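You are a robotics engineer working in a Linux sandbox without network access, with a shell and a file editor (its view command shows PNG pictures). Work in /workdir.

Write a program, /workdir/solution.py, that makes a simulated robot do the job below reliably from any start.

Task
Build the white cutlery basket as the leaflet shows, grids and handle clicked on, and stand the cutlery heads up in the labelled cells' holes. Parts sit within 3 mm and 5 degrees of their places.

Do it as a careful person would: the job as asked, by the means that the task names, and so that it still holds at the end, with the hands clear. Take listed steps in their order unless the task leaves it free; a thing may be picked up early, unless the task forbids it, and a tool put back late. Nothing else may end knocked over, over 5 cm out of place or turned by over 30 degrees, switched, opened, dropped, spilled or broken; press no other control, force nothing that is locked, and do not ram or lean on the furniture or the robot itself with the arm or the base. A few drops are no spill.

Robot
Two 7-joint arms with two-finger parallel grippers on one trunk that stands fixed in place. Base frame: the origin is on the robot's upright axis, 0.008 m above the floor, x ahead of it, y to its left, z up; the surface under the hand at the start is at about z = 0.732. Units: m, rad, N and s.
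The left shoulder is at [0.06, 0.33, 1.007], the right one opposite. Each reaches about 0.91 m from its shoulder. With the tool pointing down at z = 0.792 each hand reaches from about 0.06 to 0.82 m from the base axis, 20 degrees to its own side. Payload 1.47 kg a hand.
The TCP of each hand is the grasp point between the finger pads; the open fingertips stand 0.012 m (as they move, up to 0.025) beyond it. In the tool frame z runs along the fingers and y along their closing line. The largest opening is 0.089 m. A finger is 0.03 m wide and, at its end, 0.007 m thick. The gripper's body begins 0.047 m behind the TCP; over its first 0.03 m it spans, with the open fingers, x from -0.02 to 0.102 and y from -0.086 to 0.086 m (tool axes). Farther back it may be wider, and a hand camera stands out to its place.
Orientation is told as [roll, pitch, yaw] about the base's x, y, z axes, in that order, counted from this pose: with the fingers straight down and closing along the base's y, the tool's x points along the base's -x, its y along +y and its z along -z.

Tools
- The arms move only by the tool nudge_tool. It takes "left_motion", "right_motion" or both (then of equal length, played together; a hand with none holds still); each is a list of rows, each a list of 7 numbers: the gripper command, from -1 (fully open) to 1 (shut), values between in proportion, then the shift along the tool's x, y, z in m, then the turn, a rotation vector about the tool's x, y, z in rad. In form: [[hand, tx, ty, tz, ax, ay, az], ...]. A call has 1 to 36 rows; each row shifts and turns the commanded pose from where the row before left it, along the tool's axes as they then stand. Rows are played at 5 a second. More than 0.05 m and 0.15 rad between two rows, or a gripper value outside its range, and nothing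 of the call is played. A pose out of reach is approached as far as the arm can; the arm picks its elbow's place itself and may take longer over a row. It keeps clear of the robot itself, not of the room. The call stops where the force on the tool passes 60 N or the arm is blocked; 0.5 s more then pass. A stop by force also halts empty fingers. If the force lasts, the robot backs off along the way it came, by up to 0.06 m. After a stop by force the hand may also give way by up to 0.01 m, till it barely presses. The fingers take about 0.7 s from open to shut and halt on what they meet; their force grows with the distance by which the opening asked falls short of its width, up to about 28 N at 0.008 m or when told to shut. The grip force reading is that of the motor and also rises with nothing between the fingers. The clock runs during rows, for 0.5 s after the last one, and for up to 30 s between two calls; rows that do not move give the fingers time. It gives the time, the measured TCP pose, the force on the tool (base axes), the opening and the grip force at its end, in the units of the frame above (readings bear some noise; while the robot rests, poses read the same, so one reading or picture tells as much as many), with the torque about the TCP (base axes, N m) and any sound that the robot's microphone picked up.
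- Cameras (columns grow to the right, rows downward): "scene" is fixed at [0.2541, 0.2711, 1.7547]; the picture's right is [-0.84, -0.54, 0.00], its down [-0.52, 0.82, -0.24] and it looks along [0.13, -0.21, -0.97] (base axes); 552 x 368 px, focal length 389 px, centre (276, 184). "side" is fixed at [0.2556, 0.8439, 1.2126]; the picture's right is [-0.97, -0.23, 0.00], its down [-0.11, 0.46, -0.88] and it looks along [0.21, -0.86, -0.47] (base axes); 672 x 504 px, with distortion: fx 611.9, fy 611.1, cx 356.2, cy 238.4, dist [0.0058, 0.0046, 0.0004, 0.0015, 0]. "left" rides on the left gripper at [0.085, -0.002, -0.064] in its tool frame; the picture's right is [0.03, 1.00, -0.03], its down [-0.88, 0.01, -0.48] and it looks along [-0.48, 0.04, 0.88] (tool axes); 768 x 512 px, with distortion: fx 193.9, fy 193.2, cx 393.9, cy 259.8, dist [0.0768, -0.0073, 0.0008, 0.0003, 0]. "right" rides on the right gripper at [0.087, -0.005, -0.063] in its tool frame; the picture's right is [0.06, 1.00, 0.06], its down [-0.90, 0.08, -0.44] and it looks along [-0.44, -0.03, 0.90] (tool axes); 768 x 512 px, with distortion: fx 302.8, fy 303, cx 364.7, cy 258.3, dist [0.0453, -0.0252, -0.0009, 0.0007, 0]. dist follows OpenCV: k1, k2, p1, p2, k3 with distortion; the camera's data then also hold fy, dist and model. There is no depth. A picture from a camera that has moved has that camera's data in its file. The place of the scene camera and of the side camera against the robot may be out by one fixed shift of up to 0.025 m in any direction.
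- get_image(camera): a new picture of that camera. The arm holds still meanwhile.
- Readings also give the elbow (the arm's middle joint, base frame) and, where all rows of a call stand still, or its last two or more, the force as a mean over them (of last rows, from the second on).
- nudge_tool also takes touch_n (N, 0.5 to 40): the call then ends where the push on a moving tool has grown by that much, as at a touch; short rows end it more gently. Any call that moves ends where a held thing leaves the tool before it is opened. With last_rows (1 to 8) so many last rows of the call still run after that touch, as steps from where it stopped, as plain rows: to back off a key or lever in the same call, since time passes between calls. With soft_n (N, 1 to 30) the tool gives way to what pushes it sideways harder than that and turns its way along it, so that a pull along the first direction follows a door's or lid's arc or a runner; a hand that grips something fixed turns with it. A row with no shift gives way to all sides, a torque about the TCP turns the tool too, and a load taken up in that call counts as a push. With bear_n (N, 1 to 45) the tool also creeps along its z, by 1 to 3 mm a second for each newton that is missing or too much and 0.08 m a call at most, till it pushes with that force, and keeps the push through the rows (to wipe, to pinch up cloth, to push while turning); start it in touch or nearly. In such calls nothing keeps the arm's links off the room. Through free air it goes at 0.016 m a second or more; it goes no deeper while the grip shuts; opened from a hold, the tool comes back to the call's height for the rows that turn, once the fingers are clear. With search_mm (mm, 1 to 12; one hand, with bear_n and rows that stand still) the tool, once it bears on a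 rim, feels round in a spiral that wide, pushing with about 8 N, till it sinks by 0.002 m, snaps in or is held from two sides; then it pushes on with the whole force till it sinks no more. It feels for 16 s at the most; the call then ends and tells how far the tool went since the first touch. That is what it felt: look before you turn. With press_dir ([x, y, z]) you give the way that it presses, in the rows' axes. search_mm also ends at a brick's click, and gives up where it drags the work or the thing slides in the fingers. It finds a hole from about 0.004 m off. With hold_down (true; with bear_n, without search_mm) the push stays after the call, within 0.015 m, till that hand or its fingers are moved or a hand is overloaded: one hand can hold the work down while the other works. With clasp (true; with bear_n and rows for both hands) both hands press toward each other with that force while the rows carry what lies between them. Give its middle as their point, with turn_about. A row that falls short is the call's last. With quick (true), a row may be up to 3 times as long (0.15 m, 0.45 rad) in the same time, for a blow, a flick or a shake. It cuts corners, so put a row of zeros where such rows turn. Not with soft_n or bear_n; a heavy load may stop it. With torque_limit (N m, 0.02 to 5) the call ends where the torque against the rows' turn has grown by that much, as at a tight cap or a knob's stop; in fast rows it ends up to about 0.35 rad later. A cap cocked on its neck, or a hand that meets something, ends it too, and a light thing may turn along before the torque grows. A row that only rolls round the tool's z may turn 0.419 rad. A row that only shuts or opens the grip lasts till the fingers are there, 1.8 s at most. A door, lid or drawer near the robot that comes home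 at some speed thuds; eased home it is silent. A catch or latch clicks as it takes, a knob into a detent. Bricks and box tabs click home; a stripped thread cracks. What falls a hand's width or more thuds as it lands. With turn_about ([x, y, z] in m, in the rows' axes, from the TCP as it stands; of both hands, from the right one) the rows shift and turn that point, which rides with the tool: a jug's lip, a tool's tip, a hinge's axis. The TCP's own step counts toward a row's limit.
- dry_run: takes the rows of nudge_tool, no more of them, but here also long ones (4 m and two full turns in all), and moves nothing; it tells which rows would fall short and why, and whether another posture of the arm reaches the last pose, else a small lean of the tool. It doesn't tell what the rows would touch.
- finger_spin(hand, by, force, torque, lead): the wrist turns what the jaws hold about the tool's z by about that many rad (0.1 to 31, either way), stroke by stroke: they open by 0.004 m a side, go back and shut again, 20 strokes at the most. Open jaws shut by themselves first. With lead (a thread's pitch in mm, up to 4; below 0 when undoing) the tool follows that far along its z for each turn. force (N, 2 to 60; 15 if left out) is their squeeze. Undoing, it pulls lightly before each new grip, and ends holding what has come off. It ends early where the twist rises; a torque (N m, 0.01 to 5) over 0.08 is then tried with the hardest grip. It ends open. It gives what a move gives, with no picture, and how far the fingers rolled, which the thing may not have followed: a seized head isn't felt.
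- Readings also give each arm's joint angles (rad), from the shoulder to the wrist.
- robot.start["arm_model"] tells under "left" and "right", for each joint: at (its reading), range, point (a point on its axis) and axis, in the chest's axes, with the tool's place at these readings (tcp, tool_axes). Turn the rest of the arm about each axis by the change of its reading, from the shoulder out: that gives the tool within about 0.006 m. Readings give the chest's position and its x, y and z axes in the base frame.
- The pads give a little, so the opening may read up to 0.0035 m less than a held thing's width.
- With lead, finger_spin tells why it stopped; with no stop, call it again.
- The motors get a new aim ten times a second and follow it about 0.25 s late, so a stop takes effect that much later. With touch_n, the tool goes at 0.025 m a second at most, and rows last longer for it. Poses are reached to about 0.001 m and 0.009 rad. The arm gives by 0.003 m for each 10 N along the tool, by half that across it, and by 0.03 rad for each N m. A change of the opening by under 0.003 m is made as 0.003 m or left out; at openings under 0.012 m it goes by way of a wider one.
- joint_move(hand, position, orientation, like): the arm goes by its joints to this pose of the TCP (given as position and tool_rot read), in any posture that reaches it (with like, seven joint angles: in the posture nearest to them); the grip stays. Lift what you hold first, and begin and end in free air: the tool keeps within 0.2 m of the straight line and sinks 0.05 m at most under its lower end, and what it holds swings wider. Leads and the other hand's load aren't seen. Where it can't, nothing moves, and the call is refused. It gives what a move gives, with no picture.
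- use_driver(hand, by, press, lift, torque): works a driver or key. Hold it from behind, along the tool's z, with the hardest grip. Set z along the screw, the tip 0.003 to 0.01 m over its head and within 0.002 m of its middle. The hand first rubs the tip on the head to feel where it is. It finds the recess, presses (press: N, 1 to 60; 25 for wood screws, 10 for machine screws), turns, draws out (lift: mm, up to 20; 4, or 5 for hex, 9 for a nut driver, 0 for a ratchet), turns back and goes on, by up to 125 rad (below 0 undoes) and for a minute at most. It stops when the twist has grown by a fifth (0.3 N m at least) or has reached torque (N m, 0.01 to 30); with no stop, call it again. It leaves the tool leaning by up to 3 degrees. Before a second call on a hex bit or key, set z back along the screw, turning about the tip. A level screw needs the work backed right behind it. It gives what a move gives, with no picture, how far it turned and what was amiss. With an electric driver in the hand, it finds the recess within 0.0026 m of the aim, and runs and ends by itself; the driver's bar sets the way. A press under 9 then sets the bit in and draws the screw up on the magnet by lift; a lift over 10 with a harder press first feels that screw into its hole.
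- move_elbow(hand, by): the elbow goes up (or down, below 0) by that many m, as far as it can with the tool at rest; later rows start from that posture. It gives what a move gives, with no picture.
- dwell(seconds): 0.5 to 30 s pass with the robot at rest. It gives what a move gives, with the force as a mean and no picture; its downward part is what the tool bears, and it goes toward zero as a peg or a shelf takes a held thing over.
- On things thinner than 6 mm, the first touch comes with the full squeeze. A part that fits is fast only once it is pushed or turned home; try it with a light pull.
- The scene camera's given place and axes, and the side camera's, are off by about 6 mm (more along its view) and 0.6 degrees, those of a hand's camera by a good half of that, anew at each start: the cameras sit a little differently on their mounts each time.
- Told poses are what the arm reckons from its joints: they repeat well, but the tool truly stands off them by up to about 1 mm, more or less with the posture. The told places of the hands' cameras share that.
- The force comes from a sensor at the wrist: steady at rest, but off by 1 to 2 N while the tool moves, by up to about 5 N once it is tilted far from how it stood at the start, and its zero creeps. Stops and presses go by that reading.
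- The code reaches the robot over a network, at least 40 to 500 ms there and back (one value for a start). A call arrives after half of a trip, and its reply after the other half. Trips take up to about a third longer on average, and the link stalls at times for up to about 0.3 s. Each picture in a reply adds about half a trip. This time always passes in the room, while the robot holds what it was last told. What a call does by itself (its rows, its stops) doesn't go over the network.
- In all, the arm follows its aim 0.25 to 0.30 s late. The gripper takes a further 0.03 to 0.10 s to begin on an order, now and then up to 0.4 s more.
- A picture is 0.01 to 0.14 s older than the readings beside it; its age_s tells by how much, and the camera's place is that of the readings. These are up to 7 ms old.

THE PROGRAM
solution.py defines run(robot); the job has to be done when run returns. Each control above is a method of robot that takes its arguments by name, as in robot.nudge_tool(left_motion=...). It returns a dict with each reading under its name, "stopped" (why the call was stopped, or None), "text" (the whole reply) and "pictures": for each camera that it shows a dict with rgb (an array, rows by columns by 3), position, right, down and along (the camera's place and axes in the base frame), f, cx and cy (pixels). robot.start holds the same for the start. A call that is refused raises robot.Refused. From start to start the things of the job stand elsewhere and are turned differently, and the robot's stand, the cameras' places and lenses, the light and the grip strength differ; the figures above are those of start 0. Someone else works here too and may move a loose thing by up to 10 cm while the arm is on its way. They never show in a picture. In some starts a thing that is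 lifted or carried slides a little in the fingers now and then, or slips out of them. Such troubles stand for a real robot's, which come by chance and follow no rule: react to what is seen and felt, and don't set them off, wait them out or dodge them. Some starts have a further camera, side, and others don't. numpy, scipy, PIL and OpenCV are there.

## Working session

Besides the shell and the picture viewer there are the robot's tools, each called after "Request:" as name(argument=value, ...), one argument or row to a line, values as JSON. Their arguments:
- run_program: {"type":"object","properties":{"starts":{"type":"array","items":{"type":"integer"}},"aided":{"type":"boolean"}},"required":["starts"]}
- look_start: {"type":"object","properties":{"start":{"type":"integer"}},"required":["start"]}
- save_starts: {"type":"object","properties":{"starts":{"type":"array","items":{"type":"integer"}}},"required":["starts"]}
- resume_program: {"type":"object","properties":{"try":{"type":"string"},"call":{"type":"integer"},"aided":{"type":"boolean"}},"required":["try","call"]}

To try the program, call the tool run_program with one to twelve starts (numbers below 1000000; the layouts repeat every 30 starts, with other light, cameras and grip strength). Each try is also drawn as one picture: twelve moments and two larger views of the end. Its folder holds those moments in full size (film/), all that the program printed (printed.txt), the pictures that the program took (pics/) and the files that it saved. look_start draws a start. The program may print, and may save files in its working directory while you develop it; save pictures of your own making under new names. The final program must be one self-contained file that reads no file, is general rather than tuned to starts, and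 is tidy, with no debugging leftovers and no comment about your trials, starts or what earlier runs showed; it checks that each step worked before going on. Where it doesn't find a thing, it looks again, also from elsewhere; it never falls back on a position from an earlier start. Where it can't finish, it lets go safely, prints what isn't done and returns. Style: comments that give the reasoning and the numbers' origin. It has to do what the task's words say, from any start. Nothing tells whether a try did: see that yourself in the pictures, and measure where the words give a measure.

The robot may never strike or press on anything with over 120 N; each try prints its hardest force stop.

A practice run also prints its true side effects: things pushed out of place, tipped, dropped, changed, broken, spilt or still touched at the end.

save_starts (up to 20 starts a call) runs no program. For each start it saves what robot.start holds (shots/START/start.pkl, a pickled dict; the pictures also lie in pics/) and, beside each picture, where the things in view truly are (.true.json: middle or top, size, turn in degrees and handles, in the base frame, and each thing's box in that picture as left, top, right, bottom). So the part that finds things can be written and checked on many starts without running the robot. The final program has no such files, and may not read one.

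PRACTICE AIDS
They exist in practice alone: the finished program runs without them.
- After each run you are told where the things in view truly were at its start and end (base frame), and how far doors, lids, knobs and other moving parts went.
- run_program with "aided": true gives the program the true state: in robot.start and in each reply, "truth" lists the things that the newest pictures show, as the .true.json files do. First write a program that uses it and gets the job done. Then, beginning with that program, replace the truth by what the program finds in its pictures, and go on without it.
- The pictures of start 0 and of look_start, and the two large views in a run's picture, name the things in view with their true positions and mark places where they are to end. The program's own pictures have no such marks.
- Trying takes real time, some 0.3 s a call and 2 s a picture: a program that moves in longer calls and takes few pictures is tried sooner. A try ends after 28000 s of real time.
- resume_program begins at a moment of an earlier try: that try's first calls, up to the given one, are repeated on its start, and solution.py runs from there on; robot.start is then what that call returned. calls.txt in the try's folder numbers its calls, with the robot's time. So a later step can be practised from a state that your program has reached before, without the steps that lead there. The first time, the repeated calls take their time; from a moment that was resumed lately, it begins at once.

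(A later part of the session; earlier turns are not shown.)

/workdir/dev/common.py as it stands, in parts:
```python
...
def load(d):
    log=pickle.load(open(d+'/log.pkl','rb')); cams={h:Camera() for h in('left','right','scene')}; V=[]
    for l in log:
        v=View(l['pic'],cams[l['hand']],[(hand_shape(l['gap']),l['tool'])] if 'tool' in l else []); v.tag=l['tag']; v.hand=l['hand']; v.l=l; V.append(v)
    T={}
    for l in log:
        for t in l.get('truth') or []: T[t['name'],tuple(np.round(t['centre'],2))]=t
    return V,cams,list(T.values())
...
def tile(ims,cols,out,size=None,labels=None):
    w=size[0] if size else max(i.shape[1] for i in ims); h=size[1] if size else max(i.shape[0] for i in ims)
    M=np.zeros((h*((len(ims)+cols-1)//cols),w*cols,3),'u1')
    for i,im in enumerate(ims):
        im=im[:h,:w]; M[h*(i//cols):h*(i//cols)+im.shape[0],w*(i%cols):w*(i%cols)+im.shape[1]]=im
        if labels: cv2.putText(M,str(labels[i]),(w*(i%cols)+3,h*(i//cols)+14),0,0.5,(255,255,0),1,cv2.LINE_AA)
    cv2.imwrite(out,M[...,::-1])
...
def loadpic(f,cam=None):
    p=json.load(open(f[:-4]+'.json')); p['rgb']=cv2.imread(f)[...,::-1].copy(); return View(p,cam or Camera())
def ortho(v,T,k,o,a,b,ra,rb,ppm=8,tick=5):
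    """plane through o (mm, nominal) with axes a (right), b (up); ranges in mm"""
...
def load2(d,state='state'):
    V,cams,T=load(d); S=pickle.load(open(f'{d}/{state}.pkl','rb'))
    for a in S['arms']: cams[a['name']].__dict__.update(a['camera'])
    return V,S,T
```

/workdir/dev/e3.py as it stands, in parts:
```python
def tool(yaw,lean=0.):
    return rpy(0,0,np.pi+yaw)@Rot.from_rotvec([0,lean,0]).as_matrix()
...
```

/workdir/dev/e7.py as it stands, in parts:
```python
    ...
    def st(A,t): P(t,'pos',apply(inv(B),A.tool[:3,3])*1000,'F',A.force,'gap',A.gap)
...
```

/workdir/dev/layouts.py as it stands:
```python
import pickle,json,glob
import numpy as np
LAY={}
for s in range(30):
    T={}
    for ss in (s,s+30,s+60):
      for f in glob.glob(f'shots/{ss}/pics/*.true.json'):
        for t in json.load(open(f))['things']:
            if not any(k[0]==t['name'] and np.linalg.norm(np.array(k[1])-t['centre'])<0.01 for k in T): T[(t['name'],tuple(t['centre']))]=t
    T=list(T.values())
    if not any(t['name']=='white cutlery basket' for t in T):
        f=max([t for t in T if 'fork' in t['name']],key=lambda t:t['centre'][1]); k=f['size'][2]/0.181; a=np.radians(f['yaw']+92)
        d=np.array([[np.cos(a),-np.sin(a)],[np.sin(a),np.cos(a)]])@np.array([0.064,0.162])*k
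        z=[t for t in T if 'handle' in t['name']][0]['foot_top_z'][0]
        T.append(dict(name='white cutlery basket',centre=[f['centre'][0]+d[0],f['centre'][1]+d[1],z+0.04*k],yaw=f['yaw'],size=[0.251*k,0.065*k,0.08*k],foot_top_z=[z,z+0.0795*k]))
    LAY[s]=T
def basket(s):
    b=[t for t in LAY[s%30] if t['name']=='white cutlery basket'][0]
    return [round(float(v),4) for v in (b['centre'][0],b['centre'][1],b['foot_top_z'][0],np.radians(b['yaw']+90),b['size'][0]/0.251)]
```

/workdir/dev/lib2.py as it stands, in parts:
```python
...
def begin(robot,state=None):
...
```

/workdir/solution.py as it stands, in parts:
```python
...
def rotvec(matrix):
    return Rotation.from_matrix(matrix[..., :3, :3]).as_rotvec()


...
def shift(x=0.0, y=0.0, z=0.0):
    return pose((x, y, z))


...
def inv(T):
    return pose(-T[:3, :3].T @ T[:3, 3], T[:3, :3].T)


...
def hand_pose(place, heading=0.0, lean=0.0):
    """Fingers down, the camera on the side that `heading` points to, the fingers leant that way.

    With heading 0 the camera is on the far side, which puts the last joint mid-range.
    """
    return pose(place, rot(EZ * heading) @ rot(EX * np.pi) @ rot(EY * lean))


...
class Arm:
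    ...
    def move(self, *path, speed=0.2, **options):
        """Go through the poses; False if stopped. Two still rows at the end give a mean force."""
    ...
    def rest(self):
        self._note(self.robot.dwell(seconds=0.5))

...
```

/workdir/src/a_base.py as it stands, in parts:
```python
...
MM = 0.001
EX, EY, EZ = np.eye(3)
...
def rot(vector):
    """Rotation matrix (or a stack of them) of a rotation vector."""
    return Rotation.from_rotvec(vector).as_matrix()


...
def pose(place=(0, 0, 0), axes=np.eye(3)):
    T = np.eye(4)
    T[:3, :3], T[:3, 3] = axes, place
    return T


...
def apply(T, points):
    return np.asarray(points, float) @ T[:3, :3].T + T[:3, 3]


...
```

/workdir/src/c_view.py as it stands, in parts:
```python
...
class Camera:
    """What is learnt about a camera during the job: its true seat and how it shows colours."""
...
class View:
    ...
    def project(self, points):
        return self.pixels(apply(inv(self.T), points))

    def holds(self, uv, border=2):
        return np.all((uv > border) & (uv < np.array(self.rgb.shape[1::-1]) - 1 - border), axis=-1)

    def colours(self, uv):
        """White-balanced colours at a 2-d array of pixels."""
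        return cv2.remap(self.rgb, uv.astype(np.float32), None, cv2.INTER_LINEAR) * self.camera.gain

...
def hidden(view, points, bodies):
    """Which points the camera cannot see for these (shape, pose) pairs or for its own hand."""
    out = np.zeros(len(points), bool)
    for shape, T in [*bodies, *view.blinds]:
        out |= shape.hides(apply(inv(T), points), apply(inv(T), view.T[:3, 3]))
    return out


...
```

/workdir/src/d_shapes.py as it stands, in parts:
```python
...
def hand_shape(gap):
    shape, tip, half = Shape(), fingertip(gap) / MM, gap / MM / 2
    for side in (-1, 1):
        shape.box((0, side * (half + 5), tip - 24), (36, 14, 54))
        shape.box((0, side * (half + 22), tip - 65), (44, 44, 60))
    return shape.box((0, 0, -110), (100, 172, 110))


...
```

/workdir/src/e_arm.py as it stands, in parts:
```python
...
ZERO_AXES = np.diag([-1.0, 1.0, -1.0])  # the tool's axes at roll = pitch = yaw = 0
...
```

View /workdir/v/a.png

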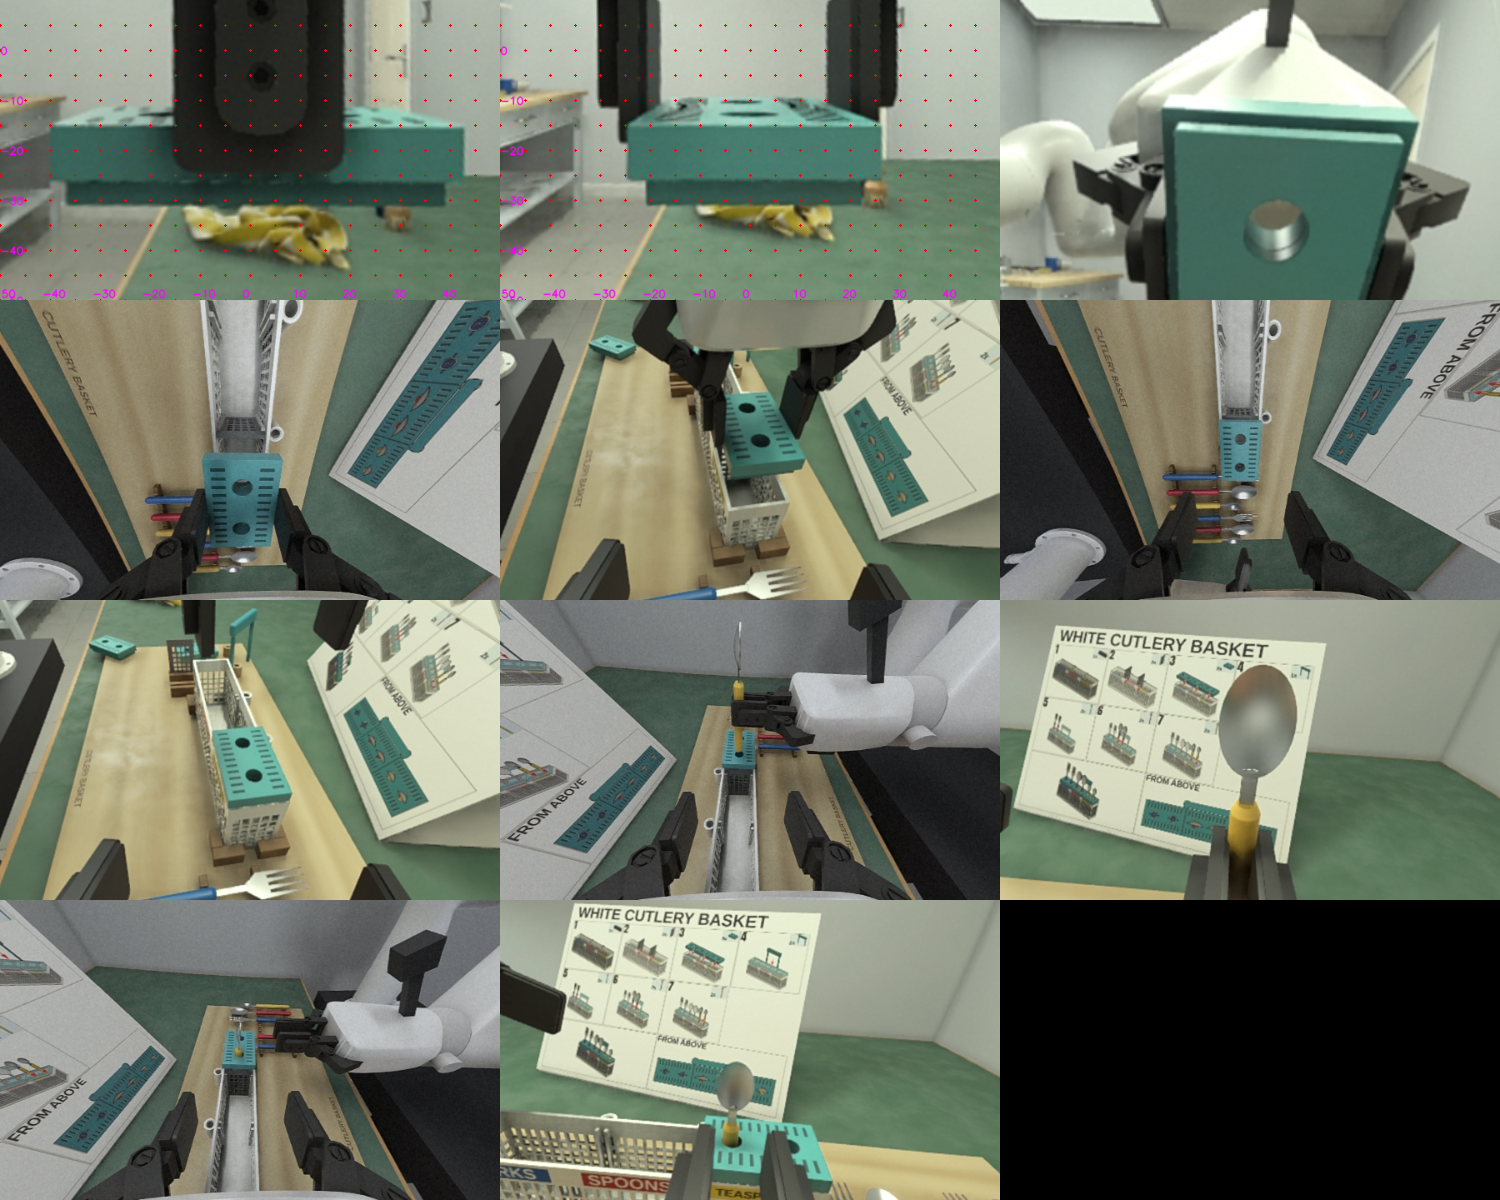

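```bash
cd /workdir
cat > dev/t6.py <<'E'
exec(open('dev/common.py').read())
rows=[]; names=['white','board','table','grid','handle','divider','fork','red spoon','teaspoon']
for d in sorted(glob.glob('shots/*'),key=lambda d:int(d.split('/')[1])):
  T=[t for f in glob.glob(d+'/pics/*.true.json') for t in json.load(open(f))['things']]
  bd=[t for t in T if 'board' in t['name']]; h=[t for t in T if 'handle' in t['name']]
  if not bd or not h: continue
  z=h[0]['foot_top_z'][0]; Bd=pose((*bd[0]['centre'][:2],z),rot(EZ*np.radians(bd[0]['yaw']+90)))
  for cam in ('left','right'):
    v=loadpic(f'{d}/pics/000_{cam}.png'); st=pickle.load(open(d+'/start.pkl','rb'))
    v.blinds=[(hand_shape(0.089),pose(st[cam+'_position'],Rotation.from_euler('xyz',st[cam+'_tool_rot']).as_matrix()@ZERO_AXES))]
    def col(P):
        P=np.array(P).reshape(-1,3); uv=v.project(P); ok=v.holds(uv)&~hidden(v,P,[]); return v.colours(uv[ok][None])[0] if ok.sum()>0.4*len(P) else np.zeros((0,3))
    g=lambda a,b,c:np.stack(np.meshgrid(a,b,c),-1).reshape(-1,3)*MM
    r={}
    c=col(apply(Bd,g(np.arange(10,66,1.),np.arange(-120,120,5),[81])))
    if len(c): m=c.min(1); r['white']=np.median(c[(m>np.percentile(m,70))&(m<=np.percentile(m,90))],0)
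    c=col(apply(Bd,g(np.arange(-140,-20,9),np.arange(-120,120,9),[0])))
    if len(c): r['board']=np.median(c,0)
    c=col(apply(Bd,np.vstack([g([-175,175],np.arange(-400,400,9),[-12]),g(np.arange(-150,150,9),[-410,410,450],[-12])])))
    if len(c): r['table']=np.median(c,0)
    for n in names[3:]:
        C=[]
        for t in T:
            if n not in t['name']: continue
            P=pose(t['centre'],rot(EZ*np.radians(t['yaw'])))
            if n=='grid': C.append(col(apply(P,g(np.arange(-30,30,3),np.arange(-18,18,3),[8]))))
            elif n=='divider': c=col(apply(P,g([0],np.arange(-20,20,2),np.arange(0,36,2)))); C.append(c[np.argsort(c.sum(1))[:len(c)//2]])
            else:
                c=col(apply(P,g(np.arange(-40,40,4),np.arange(-12,12,1),[42]) if n=='handle' else g(np.arange(-12,12,1),np.arange(-50,0,4),[0])))
                if len(c): f=c@{'handle':[-1,0,1],'fork':[-1,0,1],'red spoon':[1,-1,0],'teaspoon':[0.5,0.5,-2]}[n]; C.append(c[f>np.percentile(f,70)])
        if C and len(np.vstack(C)): r[n]=np.median(np.vstack(C),0)
    rows.append((d,cam,r))
im=np.zeros((2*len(names)*20+10,len(rows)*14,3),'u1'); D={n:[] for n in names}
for i,(d,cam,r) in enumerate(rows):
    for j,n in enumerate(names):
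        if n in r:
            im[j*20:j*20+20,i*14:i*14+14]=r[n]
            if 'white' in r:
                c=r[n]*r['white'].mean()/r['white']; im[190+j*20:210+j*20,i*14:i*14+14]=c.clip(0,255); hsv=cv2.cvtColor(c.astype('f4')[None,None],cv2.COLOR_RGB2HSV)[0,0]; D[n].append([(hsv[0]+60)%360-60,hsv[1],hsv[2]/r['white'].mean()])
cv2.imwrite('v/a.png',im[...,::-1])
for n in names: print(n,len(D[n]),*np.percentile(D[n],[0,5,50,95,100],axis=0).T)
W=np.array([r['white'] for _,_,r in rows if 'white' in r]); print(np.percentile(W/W.mean(1)[:,None],[0,5,95,100],axis=0).T,np.percentile(W.mean(1),[0,5,95,100]))
print([(d[6:],int(cv2.cvtColor((r['table']/r['white']).astype('f4')[None,None],cv2.COLOR_RGB2HSV)[0,0,0]),int(cv2.cvtColor((r['grid']/r['white']).astype('f4')[None,None],cv2.COLOR_RGB2HSV)[0,0,0])) for d,c,r in rows if all(n in r for n in('table','grid','white')) and c=='left'])
E
python dev/t6.py
cat > dev/t7.py <<'E'
exec(open('dev/common.py').read())
B,k,fix,told=pickle.load(open('dev/c003.pkl','rb')); cam=Camera(); cam.fix=fix
vs=[loadpic('runs/003_start0/pics/%03d_right.png'%i,cam) for i in (0,5,7,9,11,14,16,18,28,31,33)]
for v,t in zip(vs,told): v.told=t
V,S,T=load2('runs/010_start0'); c=[v for v in V if v.tag=='cutput']
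a=ortho(vs[6],B,k,(0,0,17),-EY,EX,(140,365),(-160,45),3.4,10)
b=ortho(c[0],c[0].l['other'],k,(0,0,0),-EZ,EX,(-45,15),(-100,105),3.4,10)
d=ortho(c[1],c[1].l['tool'],k,(0,0,16),EY,EX,(-30,30),(-100,105),3.4,10)
p=[v for v in V if v.tag=='preteaspoon'][-1]
e=cv2.resize(p.rgb[:450,230:500].astype('u1'),None,fx=1.55,fy=1.55)[:a.shape[0]]
cv2.imwrite('v/b.png',np.hstack([a,b,d,e])[...,::-1])
E
python dev/t7.py
```

```text
white 88 [0. 0. 0. 0. 0.] [0. 0. 0. 0. 0.] [1. 1. 1. 1. 1.]
board 86 [28.98 30.87 38.71 48.32 60.24] [0.01 0.13 0.22 0.3  0.35] [0.89 0.94 1.18 1.36 1.48]
table 86 [129.12 137.08 161.32 185.11 194.36] [0.13 0.17 0.21 0.28 0.37] [0.49 0.53 0.65 0.81 0.88]
grid 84 [178.28 185.6  194.71 202.51 204.41] [0.3  0.38 0.51 0.59 0.64] [0.76 0.82 1.08 1.28 1.44]
handle 60 [176.03 183.52 191.95 201.75 205.96] [0.41 0.43 0.52 0.61 0.71] [0.54 0.71 1.11 1.38 1.52]
divider 82 [-39.02 -12.29  27.32 227.93 267.51] [0.   0.03 0.09 0.25 0.31] [0.31 0.33 0.43 0.61 0.9 ]
fork 88 [212.27 216.92 222.21 227.64 248.65] [0.23 0.48 0.56 0.67 0.7 ] [0.53 0.67 0.99 1.26 1.4 ]
red spoon 86 [-19.63 -10.04   1.27  11.17  14.8 ] [0.5  0.53 0.6  0.72 0.76] [0.56 0.72 0.95 1.22 1.4 ]
teaspoon 85 [40.71 42.44 50.22 58.1  60.64] [0.47 0.57 0.69 0.86 0.92] [0.64 0.72 0.98 1.3  1.39]
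[[0.93 1.01 1.14 1.25]
 [0.94 0.97 1.05 1.07]
 [0.76 0.85 0.98 1.04]] [111.05 124.21 203.48 224.2 ]
[('0', 156, 191), ('1', 163, 202), ('2', 169, 197), ('3', 166, 193), ('4', 174, 201), ('5', 156, 190), ('6', 153, 189), ('7', 166, 196), ('8', 165, 197), ('10', 149, 195), ('11', 155, 196), ('13', 190, 195), ('15', 160, 196), ('16', 177, 190), ('17', 135, 194), ('19', 147, 178), ('20', 164, 189), ('21', 142, 195), ('22', 155, 187), ('23', 146, 188), ('24', 178, 188), ('25', 138, 185), ('26', 161, 200), ('27', 144, 183), ('28', 164, 192), ('29', 160, 191), ('30', 136, 190), ('31', 166, 196), ('32', 143, 199), ('33', 161, 188), ('34', 158, 194), ('36', 167, 201), ('37', 167, 194), ('38', 143, 200), ('39', 151, 200), ('60', 138, 198), ('61', 165, 195), ('62', 156, 193), ('63', 141, 190), ('64', 194, 193), ('65', 169, 194), ('66', 159, 190), ('67', 170, 191), ('68', 172, 185), ('69', 166, 196)]
```

View /workdir/v/a.png

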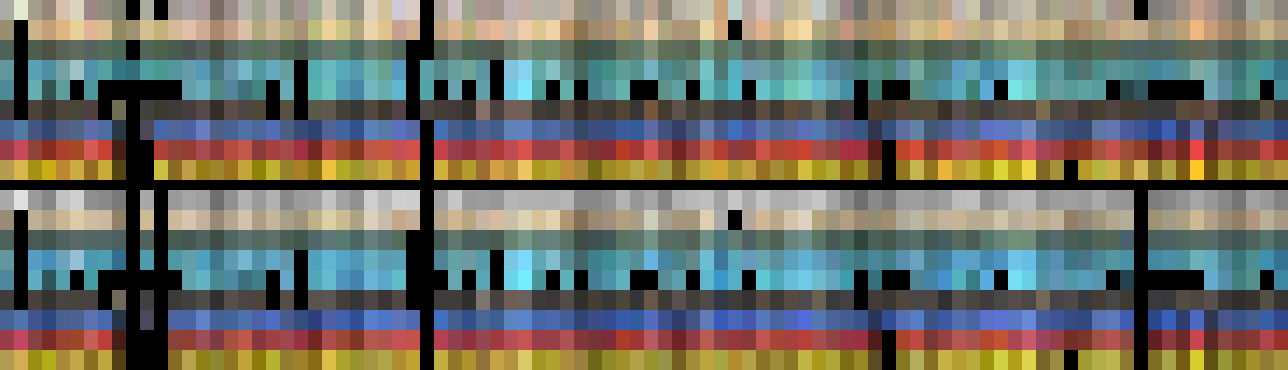

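View /workdir/v/b.png

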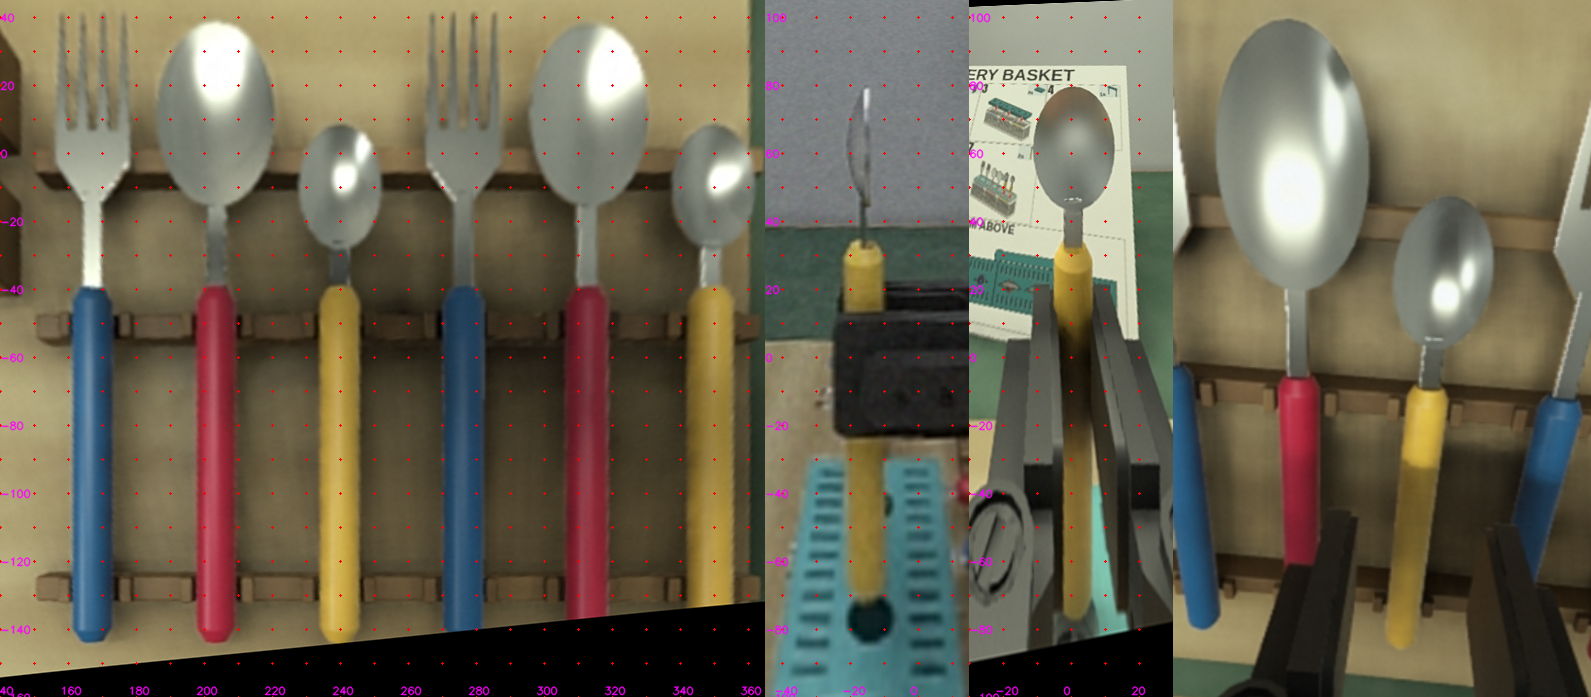

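```bash
cd /workdir
cat > dev/e8.py <<'E'
def run(robot):
    L,R,S=begin(robot,'/workdir/runs/008_start0/cal.pkl'); B,k=S['B'],S['k']
    T=B@hand_pose((0,0,0.2),np.pi/2)
    def err(): return np.r_[(L.tool[:3,3]-L.aim[:3,3])*1000,rotvec(L.tool@inv(L.aim))*1000].round(1)
    L.move(shift(z=0.05)@T)
    for name,h,sp in (('slow12',0.012,0.01),('one12',0.012,0.2),('one4',0.004,0.2)):
        E=[]
        for dx in (0,0,0.3,0.6,0.9,-0.3):
            U=shift(dx*MM,dx*MM)@T; L.move(shift(z=h)@U); e0=err(); L.move(U,speed=sp); e1=err(); L.rest(); e2=err(); L.move(shift(z=-0.002)@U,speed=0.01,touch_n=3); P(name,dx,e0,e1,e2[:3],err())
E
cat src/*.py dev/lib2.py dev/e8.py > solution.py
```

```text
(no output)
```

Request:
resume_program(
  try="008_start0",
  call=34,
  aided=true,
)

```text
start 0: the program ran to its end; ended at 146 s after 73 calls; force stops 0; side effects: none; picture: runs/011_start0/film.png
truly, at the start (base frame, m): grey divider middle [0.427, 0.234, 0.781], turned -92.0 degrees; grey divider middle [0.425, 0.191, 0.781], turned -92.0 degrees; blue fork middle [0.399, -0.142, 0.76], turned -92.0 degrees; blue fork middle [0.395, -0.249, 0.76], turned -92.0 degrees; red spoon middle [0.391, -0.285, 0.76], turned -92.0 degrees; red spoon middle [0.396, -0.178, 0.76], turned -92.0 degrees; yellow teaspoon middle [0.38, -0.213, 0.76], turned -92.0 degrees; yellow teaspoon middle [0.375, -0.32, 0.76], turned -92.0 degrees; teal grid middle [0.298, 0.371, 0.752], turned 136.0 degrees; teal grid middle [0.334, 0.148, 0.752], turned 74.0 degrees; teal grid middle [0.467, 0.33, 0.752], turned 8.0 degrees; teal handle middle [0.543, 0.259, 0.792], turned 50.0 degrees; white cutlery basket middle [0.463, 0.02, 0.783], turned -92.0 degrees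; cutlery basket board middle [0.418, 0.021, 0.748], turned -92.0 degrees; basket leaflet middle [0.744, 0.058, 0.865], turned -105.0 degrees
truly, at the end (base frame, m): grey divider middle [0.427, 0.234, 0.781], turned -92.0 degrees; grey divider middle [0.425, 0.191, 0.781], turned -92.0 degrees; blue fork middle [0.399, -0.142, 0.76], turned -92.0 degrees; blue fork middle [0.395, -0.249, 0.76], turned -92.0 degrees; red spoon middle [0.391, -0.285, 0.76], turned -92.0 degrees; red spoon middle [0.396, -0.178, 0.76], turned -92.0 degrees; yellow teaspoon middle [0.38, -0.213, 0.76], turned -92.0 degrees; yellow teaspoon middle [0.375, -0.32, 0.76], turned -92.0 degrees; teal grid middle [0.298, 0.371, 0.752], turned 136.0 degrees; teal grid middle [0.334, 0.148, 0.752], turned 74.0 degrees; teal grid middle [0.467, 0.33, 0.752], turned 8.0 degrees; teal handle middle [0.543, 0.259, 0.792], turned 50.0 degrees; white cutlery basket middle [0.463, 0.02, 0.783], turned -92.0 degrees; cutlery basket board middle [0.418, 0.021, 0.748], turned -92.0 degrees; basket leaflet middle [0.744, 0.058, 0.865], turned -105.0 degrees
```

```bash
cd /workdir && cat runs/011_start0/trace.txt
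```

```text
5 slow12 0 [-0.3  0.1  0.5 -0.1 -3.  -2.2] [ 0.  -0.1  0.6 -0.1 -3.  -2.2] [ 0.  -0.2  0.7] [ 0.1 -0.3  0.5 -0.1 -3.  -2.2]
9 slow12 0 [ 0.  -0.1  0.1 -0.1 -3.  -2.2] [-0.1 -0.3  0.3 -0.1 -3.  -2.2] [-0.1 -0.3  0.4] [ 0.  -0.5  0.3 -0.1 -3.  -2.2]
13 slow12 0.3 [ 0.3 -0.   0.6 -0.1 -3.  -2.2] [ 0.2 -0.1  0.8 -0.1 -3.  -2.2] [ 0.2 -0.1  0.9] [ 0.4 -0.1  0.6 -0.1 -3.  -2.2]
17 slow12 0.6 [-0.2 -0.5  0.7 -0.1 -3.  -2.2] [-0.1 -0.5  0.5 -0.1 -3.  -2.2] [-0.1 -0.5  0.7] [ 0.  -0.3  0.6 -0.1 -3.  -2.2]
21 slow12 0.9 [ 0.1 -0.4  0.5 -0.1 -3.  -2.2] [ 0.1 -0.2  0.4 -0.1 -3.  -2.2] [ 0.1 -0.2  0.5] [ 0.1 -0.1  0.7 -0.1 -3.  -2.2]
25 slow12 -0.3 [ 0.2 -0.   1.2 -0.1 -3.  -2.2] [ 0.5  0.3  1.5 -0.1 -3.  -2.2] [0.6 0.3 1.6] [ 0.5  0.2  0.5 -0.1 -3.  -2.2]
29 one12 0 [-0.2 -0.   0.8 -0.1 -3.  -2.2] [-0.3  0.4  0.7 -0.1 -3.  -2.2] [-0.3  0.4  0.8] [ 0.2  0.2  0.9 -0.1 -3.  -2.2]
33 one12 0 [ 0.2  0.1  1.  -0.1 -3.  -2.2] [ 0.1  0.1  0.8 -0.1 -3.  -2.2] [0.1 0.1 0.9] [ 0.4 -0.   0.9 -0.1 -3.  -2.2]
37 one12 0.3 [-0.3  0.1  0.4 -0.1 -3.  -2.2] [ 0.  -0.4  1.  -0.1 -3.  -2.2] [ 0.  -0.4  1.1] [ 0.3 -0.4  0.9 -0.1 -3.  -2.2]
41 one12 0.6 [ 0.2 -0.   0.8 -0.1 -3.  -2.2] [-0.1 -0.   0.9 -0.1 -3.  -2.2] [-0.1 -0.   0.9] [ 0.  -0.   0.5 -0.1 -3.  -2.2]
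45 one12 0.9 [ 0.3 -0.2  1.2 -0.1 -3.  -2.2] [ 0.  -0.3  0.4 -0.1 -3.  -2.2] [ 0.  -0.3  0.6] [ 0.1 -0.3  0.8 -0.1 -3.  -2.2]
49 one12 -0.3 [ 0.6 -0.2  1.1 -0.1 -3.  -2.2] [-0.2  0.8  0.7 -0.1 -3.  -2.2] [-0.2  0.8  0.7] [-0.3  0.1  0.5 -0.1 -3.  -2.2]
53 one4 0 [ 0.3  0.4  1.1 -0.1 -3.  -2.2] [ 0.3 -0.   1.  -0.1 -3.  -2.2] [ 0.3 -0.   1.1] [ 0.4  0.2  1.  -0.1 -3.  -2.2]
57 one4 0 [ 0.2  0.2  0.7 -0.1 -3.  -2.2] [ 0.3 -0.1  0.6 -0.1 -3.  -2.2] [ 0.3 -0.1  0.7] [ 0.3  0.1  0.6 -0.1 -3.  -2.2]
61 one4 0.3 [-0.1 -0.7  0.6 -0.1 -3.  -2.2] [-0.2  0.3  1.2 -0.1 -3.  -2.2] [-0.2  0.2  1.2] [-0.3  0.1  1.  -0.1 -3.  -2.2]
65 one4 0.6 [ 0.   0.3  0.9 -0.1 -3.  -2.2] [ 0.2  0.1  0.8 -0.1 -3.  -2.2] [0.3 0.1 0.9] [ 0.4 -0.   0.8 -0.1 -3.  -2.2]
69 one4 0.9 [-0.2 -0.1  0.6 -0.1 -3.  -2.2] [ 0.2 -0.5  1.1 -0.1 -3.  -2.2] [ 0.2 -0.5  1.2] [ 0.3 -0.2  0.9 -0.1 -3.  -2.2]
73 one4 -0.3 [-0.3 -0.1  1.4 -0.1 -3.  -2.2] [ 0.  -0.2  0.9 -0.1 -3.  -2.2] [ 0.  -0.3  0.9] [ 0.1 -0.3  0.9 -0.1 -3.  -2.2]
```

```bash
cd /workdir && cat > dev/t8.py <<'E'
exec(open('dev/common.py').read())
ims=[]
for d in sorted(glob.glob('runs/007_*'))[:5]:
    V,cams,T=load(d); B,k,fx,sh=pickle.load(open(d+'/cal2.pkl','rb'))
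    for h in fx: cams[h].fix=fx[h]
    v=[v for v in V if v.tag=='parts'][0]; print(apply(inv(B),v.T[:3,3])*1000/k)
    ims.append(ortho(v,B,k,(0,0,18),-EY,EX,(-340,-90),(-90,110),2,10))
v=[v for v in V if v.tag=='parts2'][0]; print(apply(inv(B),v.T[:3,3])*1000/k); ims.append(ortho(v,B,k,(0,0,18),-EY,EX,(-340,-90),(-90,110),2,10))
V,S,T=load2('runs/009_start0'); v=[v for v in V if v.tag=='grid'][0]; print(apply(inv(S['B']),v.T[:3,3])*1000/.982)
ims.append(ortho(v,S['B'],0.982,(0,165,0),EX,EZ,(-90,110),(-20,140),2.5,10))
V,S,T=load2('runs/010_start0'); v=[v for v in V if v.tag=='gridput'][1]; print(apply(inv(S['B']),v.T[:3,3])*1000/.982)
ims.append(ortho(v,S['B'],0.982,(0,-138,0),EX,EZ,(-100,100),(-60,100),2.5,10))
V,S,T=load2('runs/008_start0'); v=[v for v in V if v.tag=='front'][0]; print(apply(inv(S['B']),v.T[:3,3])*1000/.982)
ims.append(ortho(v,S['B'],0.982,(-131,0,0),-EY,EZ,(80,280),(-20,140),2.5,10))
tile(ims,3,'v/a.png')
exec(open('dev/layouts.py').read())
R=[]
for s in range(30):
    if s==9: continue
    x,y,z,a,k=basket(s); Bi=inv(pose((x,y,z),rot(EZ*a))@shift(-0.0072))
    l=[t for t in LAY[s] if 'leaflet' in t['name']]; b=[t for t in LAY[s] if 'board' in t['name']]
    if l and b: R.append([*apply(Bi,l[0]['centre'])*1000,l[0]['yaw']+90-np.degrees(a),*apply(Bi,b[0]['centre'])*1000,*np.array(l[0]['size'])*1000,b[0]['size'][2]*1000/k/.984])
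print(np.percentile(R,[0,50,100],axis=0).round())
E
python dev/t8.py
```

```text
[-75.5  250.08 367.9 ]
[-75.61 232.32 346.87]
[-75.37 242.35 359.64]
[-74.75 241.94 358.49]
[-81.53 246.35 363.15]
[-98.   379.4  295.65]
[-104.06  -63.94  303.75]
[ -55.69 -230.52  250.93]
[-106.52    8.14  283.24]
[[259. -74. 121. -13. -40.  -1.   4. 420. 193. 265.  32.]
 [276.  26. 121.   2. -38.  -0.   5. 420. 193. 265.  33.]
 [292. 104. 122.  12. -37.   1.   5. 420. 193. 265.  33.]]
```

View /workdir/v/a.png

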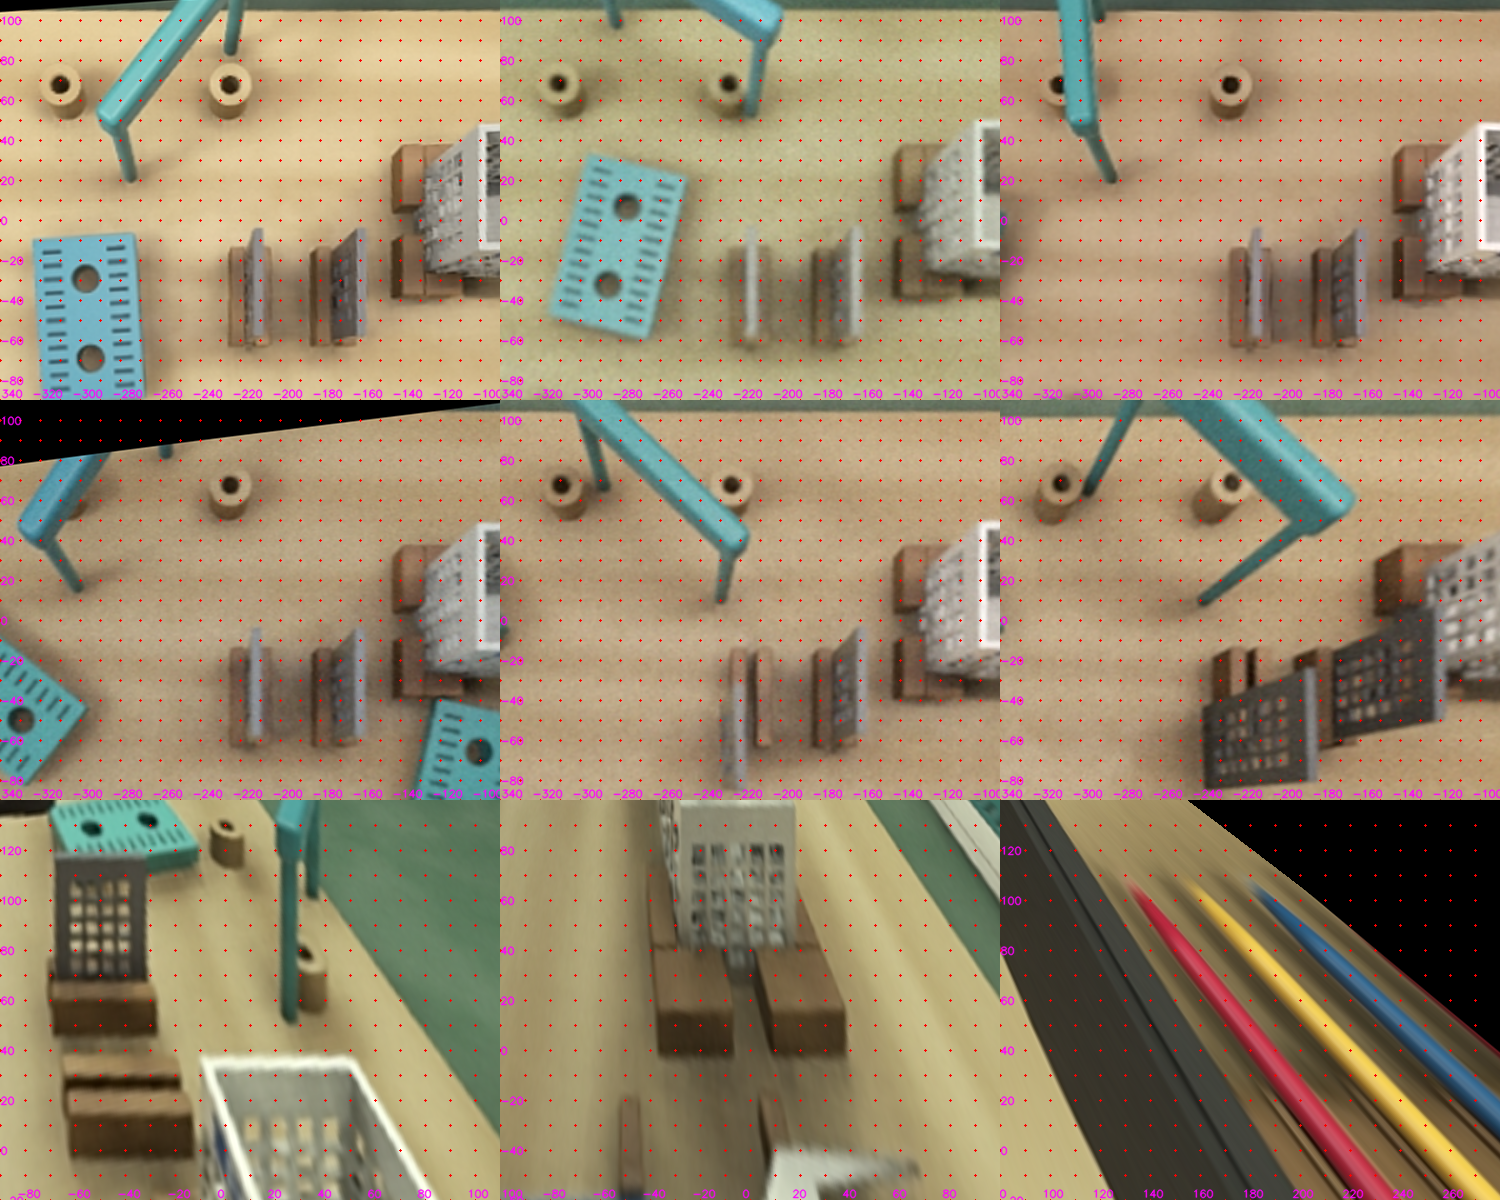

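```bash
cd /workdir
cat > dev/t8.py <<'E'
exec(open('dev/common.py').read())
ims=[]
for d in sorted(glob.glob('runs/007_*')):
    V,cams,T=load(d); B,k,fx,sh=pickle.load(open(d+'/cal2.pkl','rb'))
    for h in fx: cams[h].fix=fx[h]
    v=[v for v in V if v.tag=='survey' and v.hand=='right'][0]
    ims.append(ortho(v,B,10,(0,0,-(B[2,3]+0.008)*100),-EY,EX,(20,100),(-110,-10),3,5))
    print(d,apply(inv(B),[0.06,-0.33,1])*1000)
tile(ims,6,'v/a.png')
st=pickle.load(open('shots/0/start.pkl','rb')); print(st['arm_model']['right']['range'])
E
python dev/t8.py
```

```text
runs/007_start1 [-668.61 -246.06  245.35]
runs/007_start11 [-477.36 -434.37  246.09]
runs/007_start18 [-474.66 -427.09  250.93]
runs/007_start24 [-614.89 -249.29  255.31]
runs/007_start27 [-376.1  -344.34  247.27]
runs/007_start9 [-741.67 -267.08  244.52]
[[-3.05433, 3.05433], [-2.02458, 2.05949], [-3.05433, 3.05433], [-0.05236, 3.15905], [-3.05433, 3.05433], [-1.65806, 3.10669], [-3.05433, 3.05433]]
```

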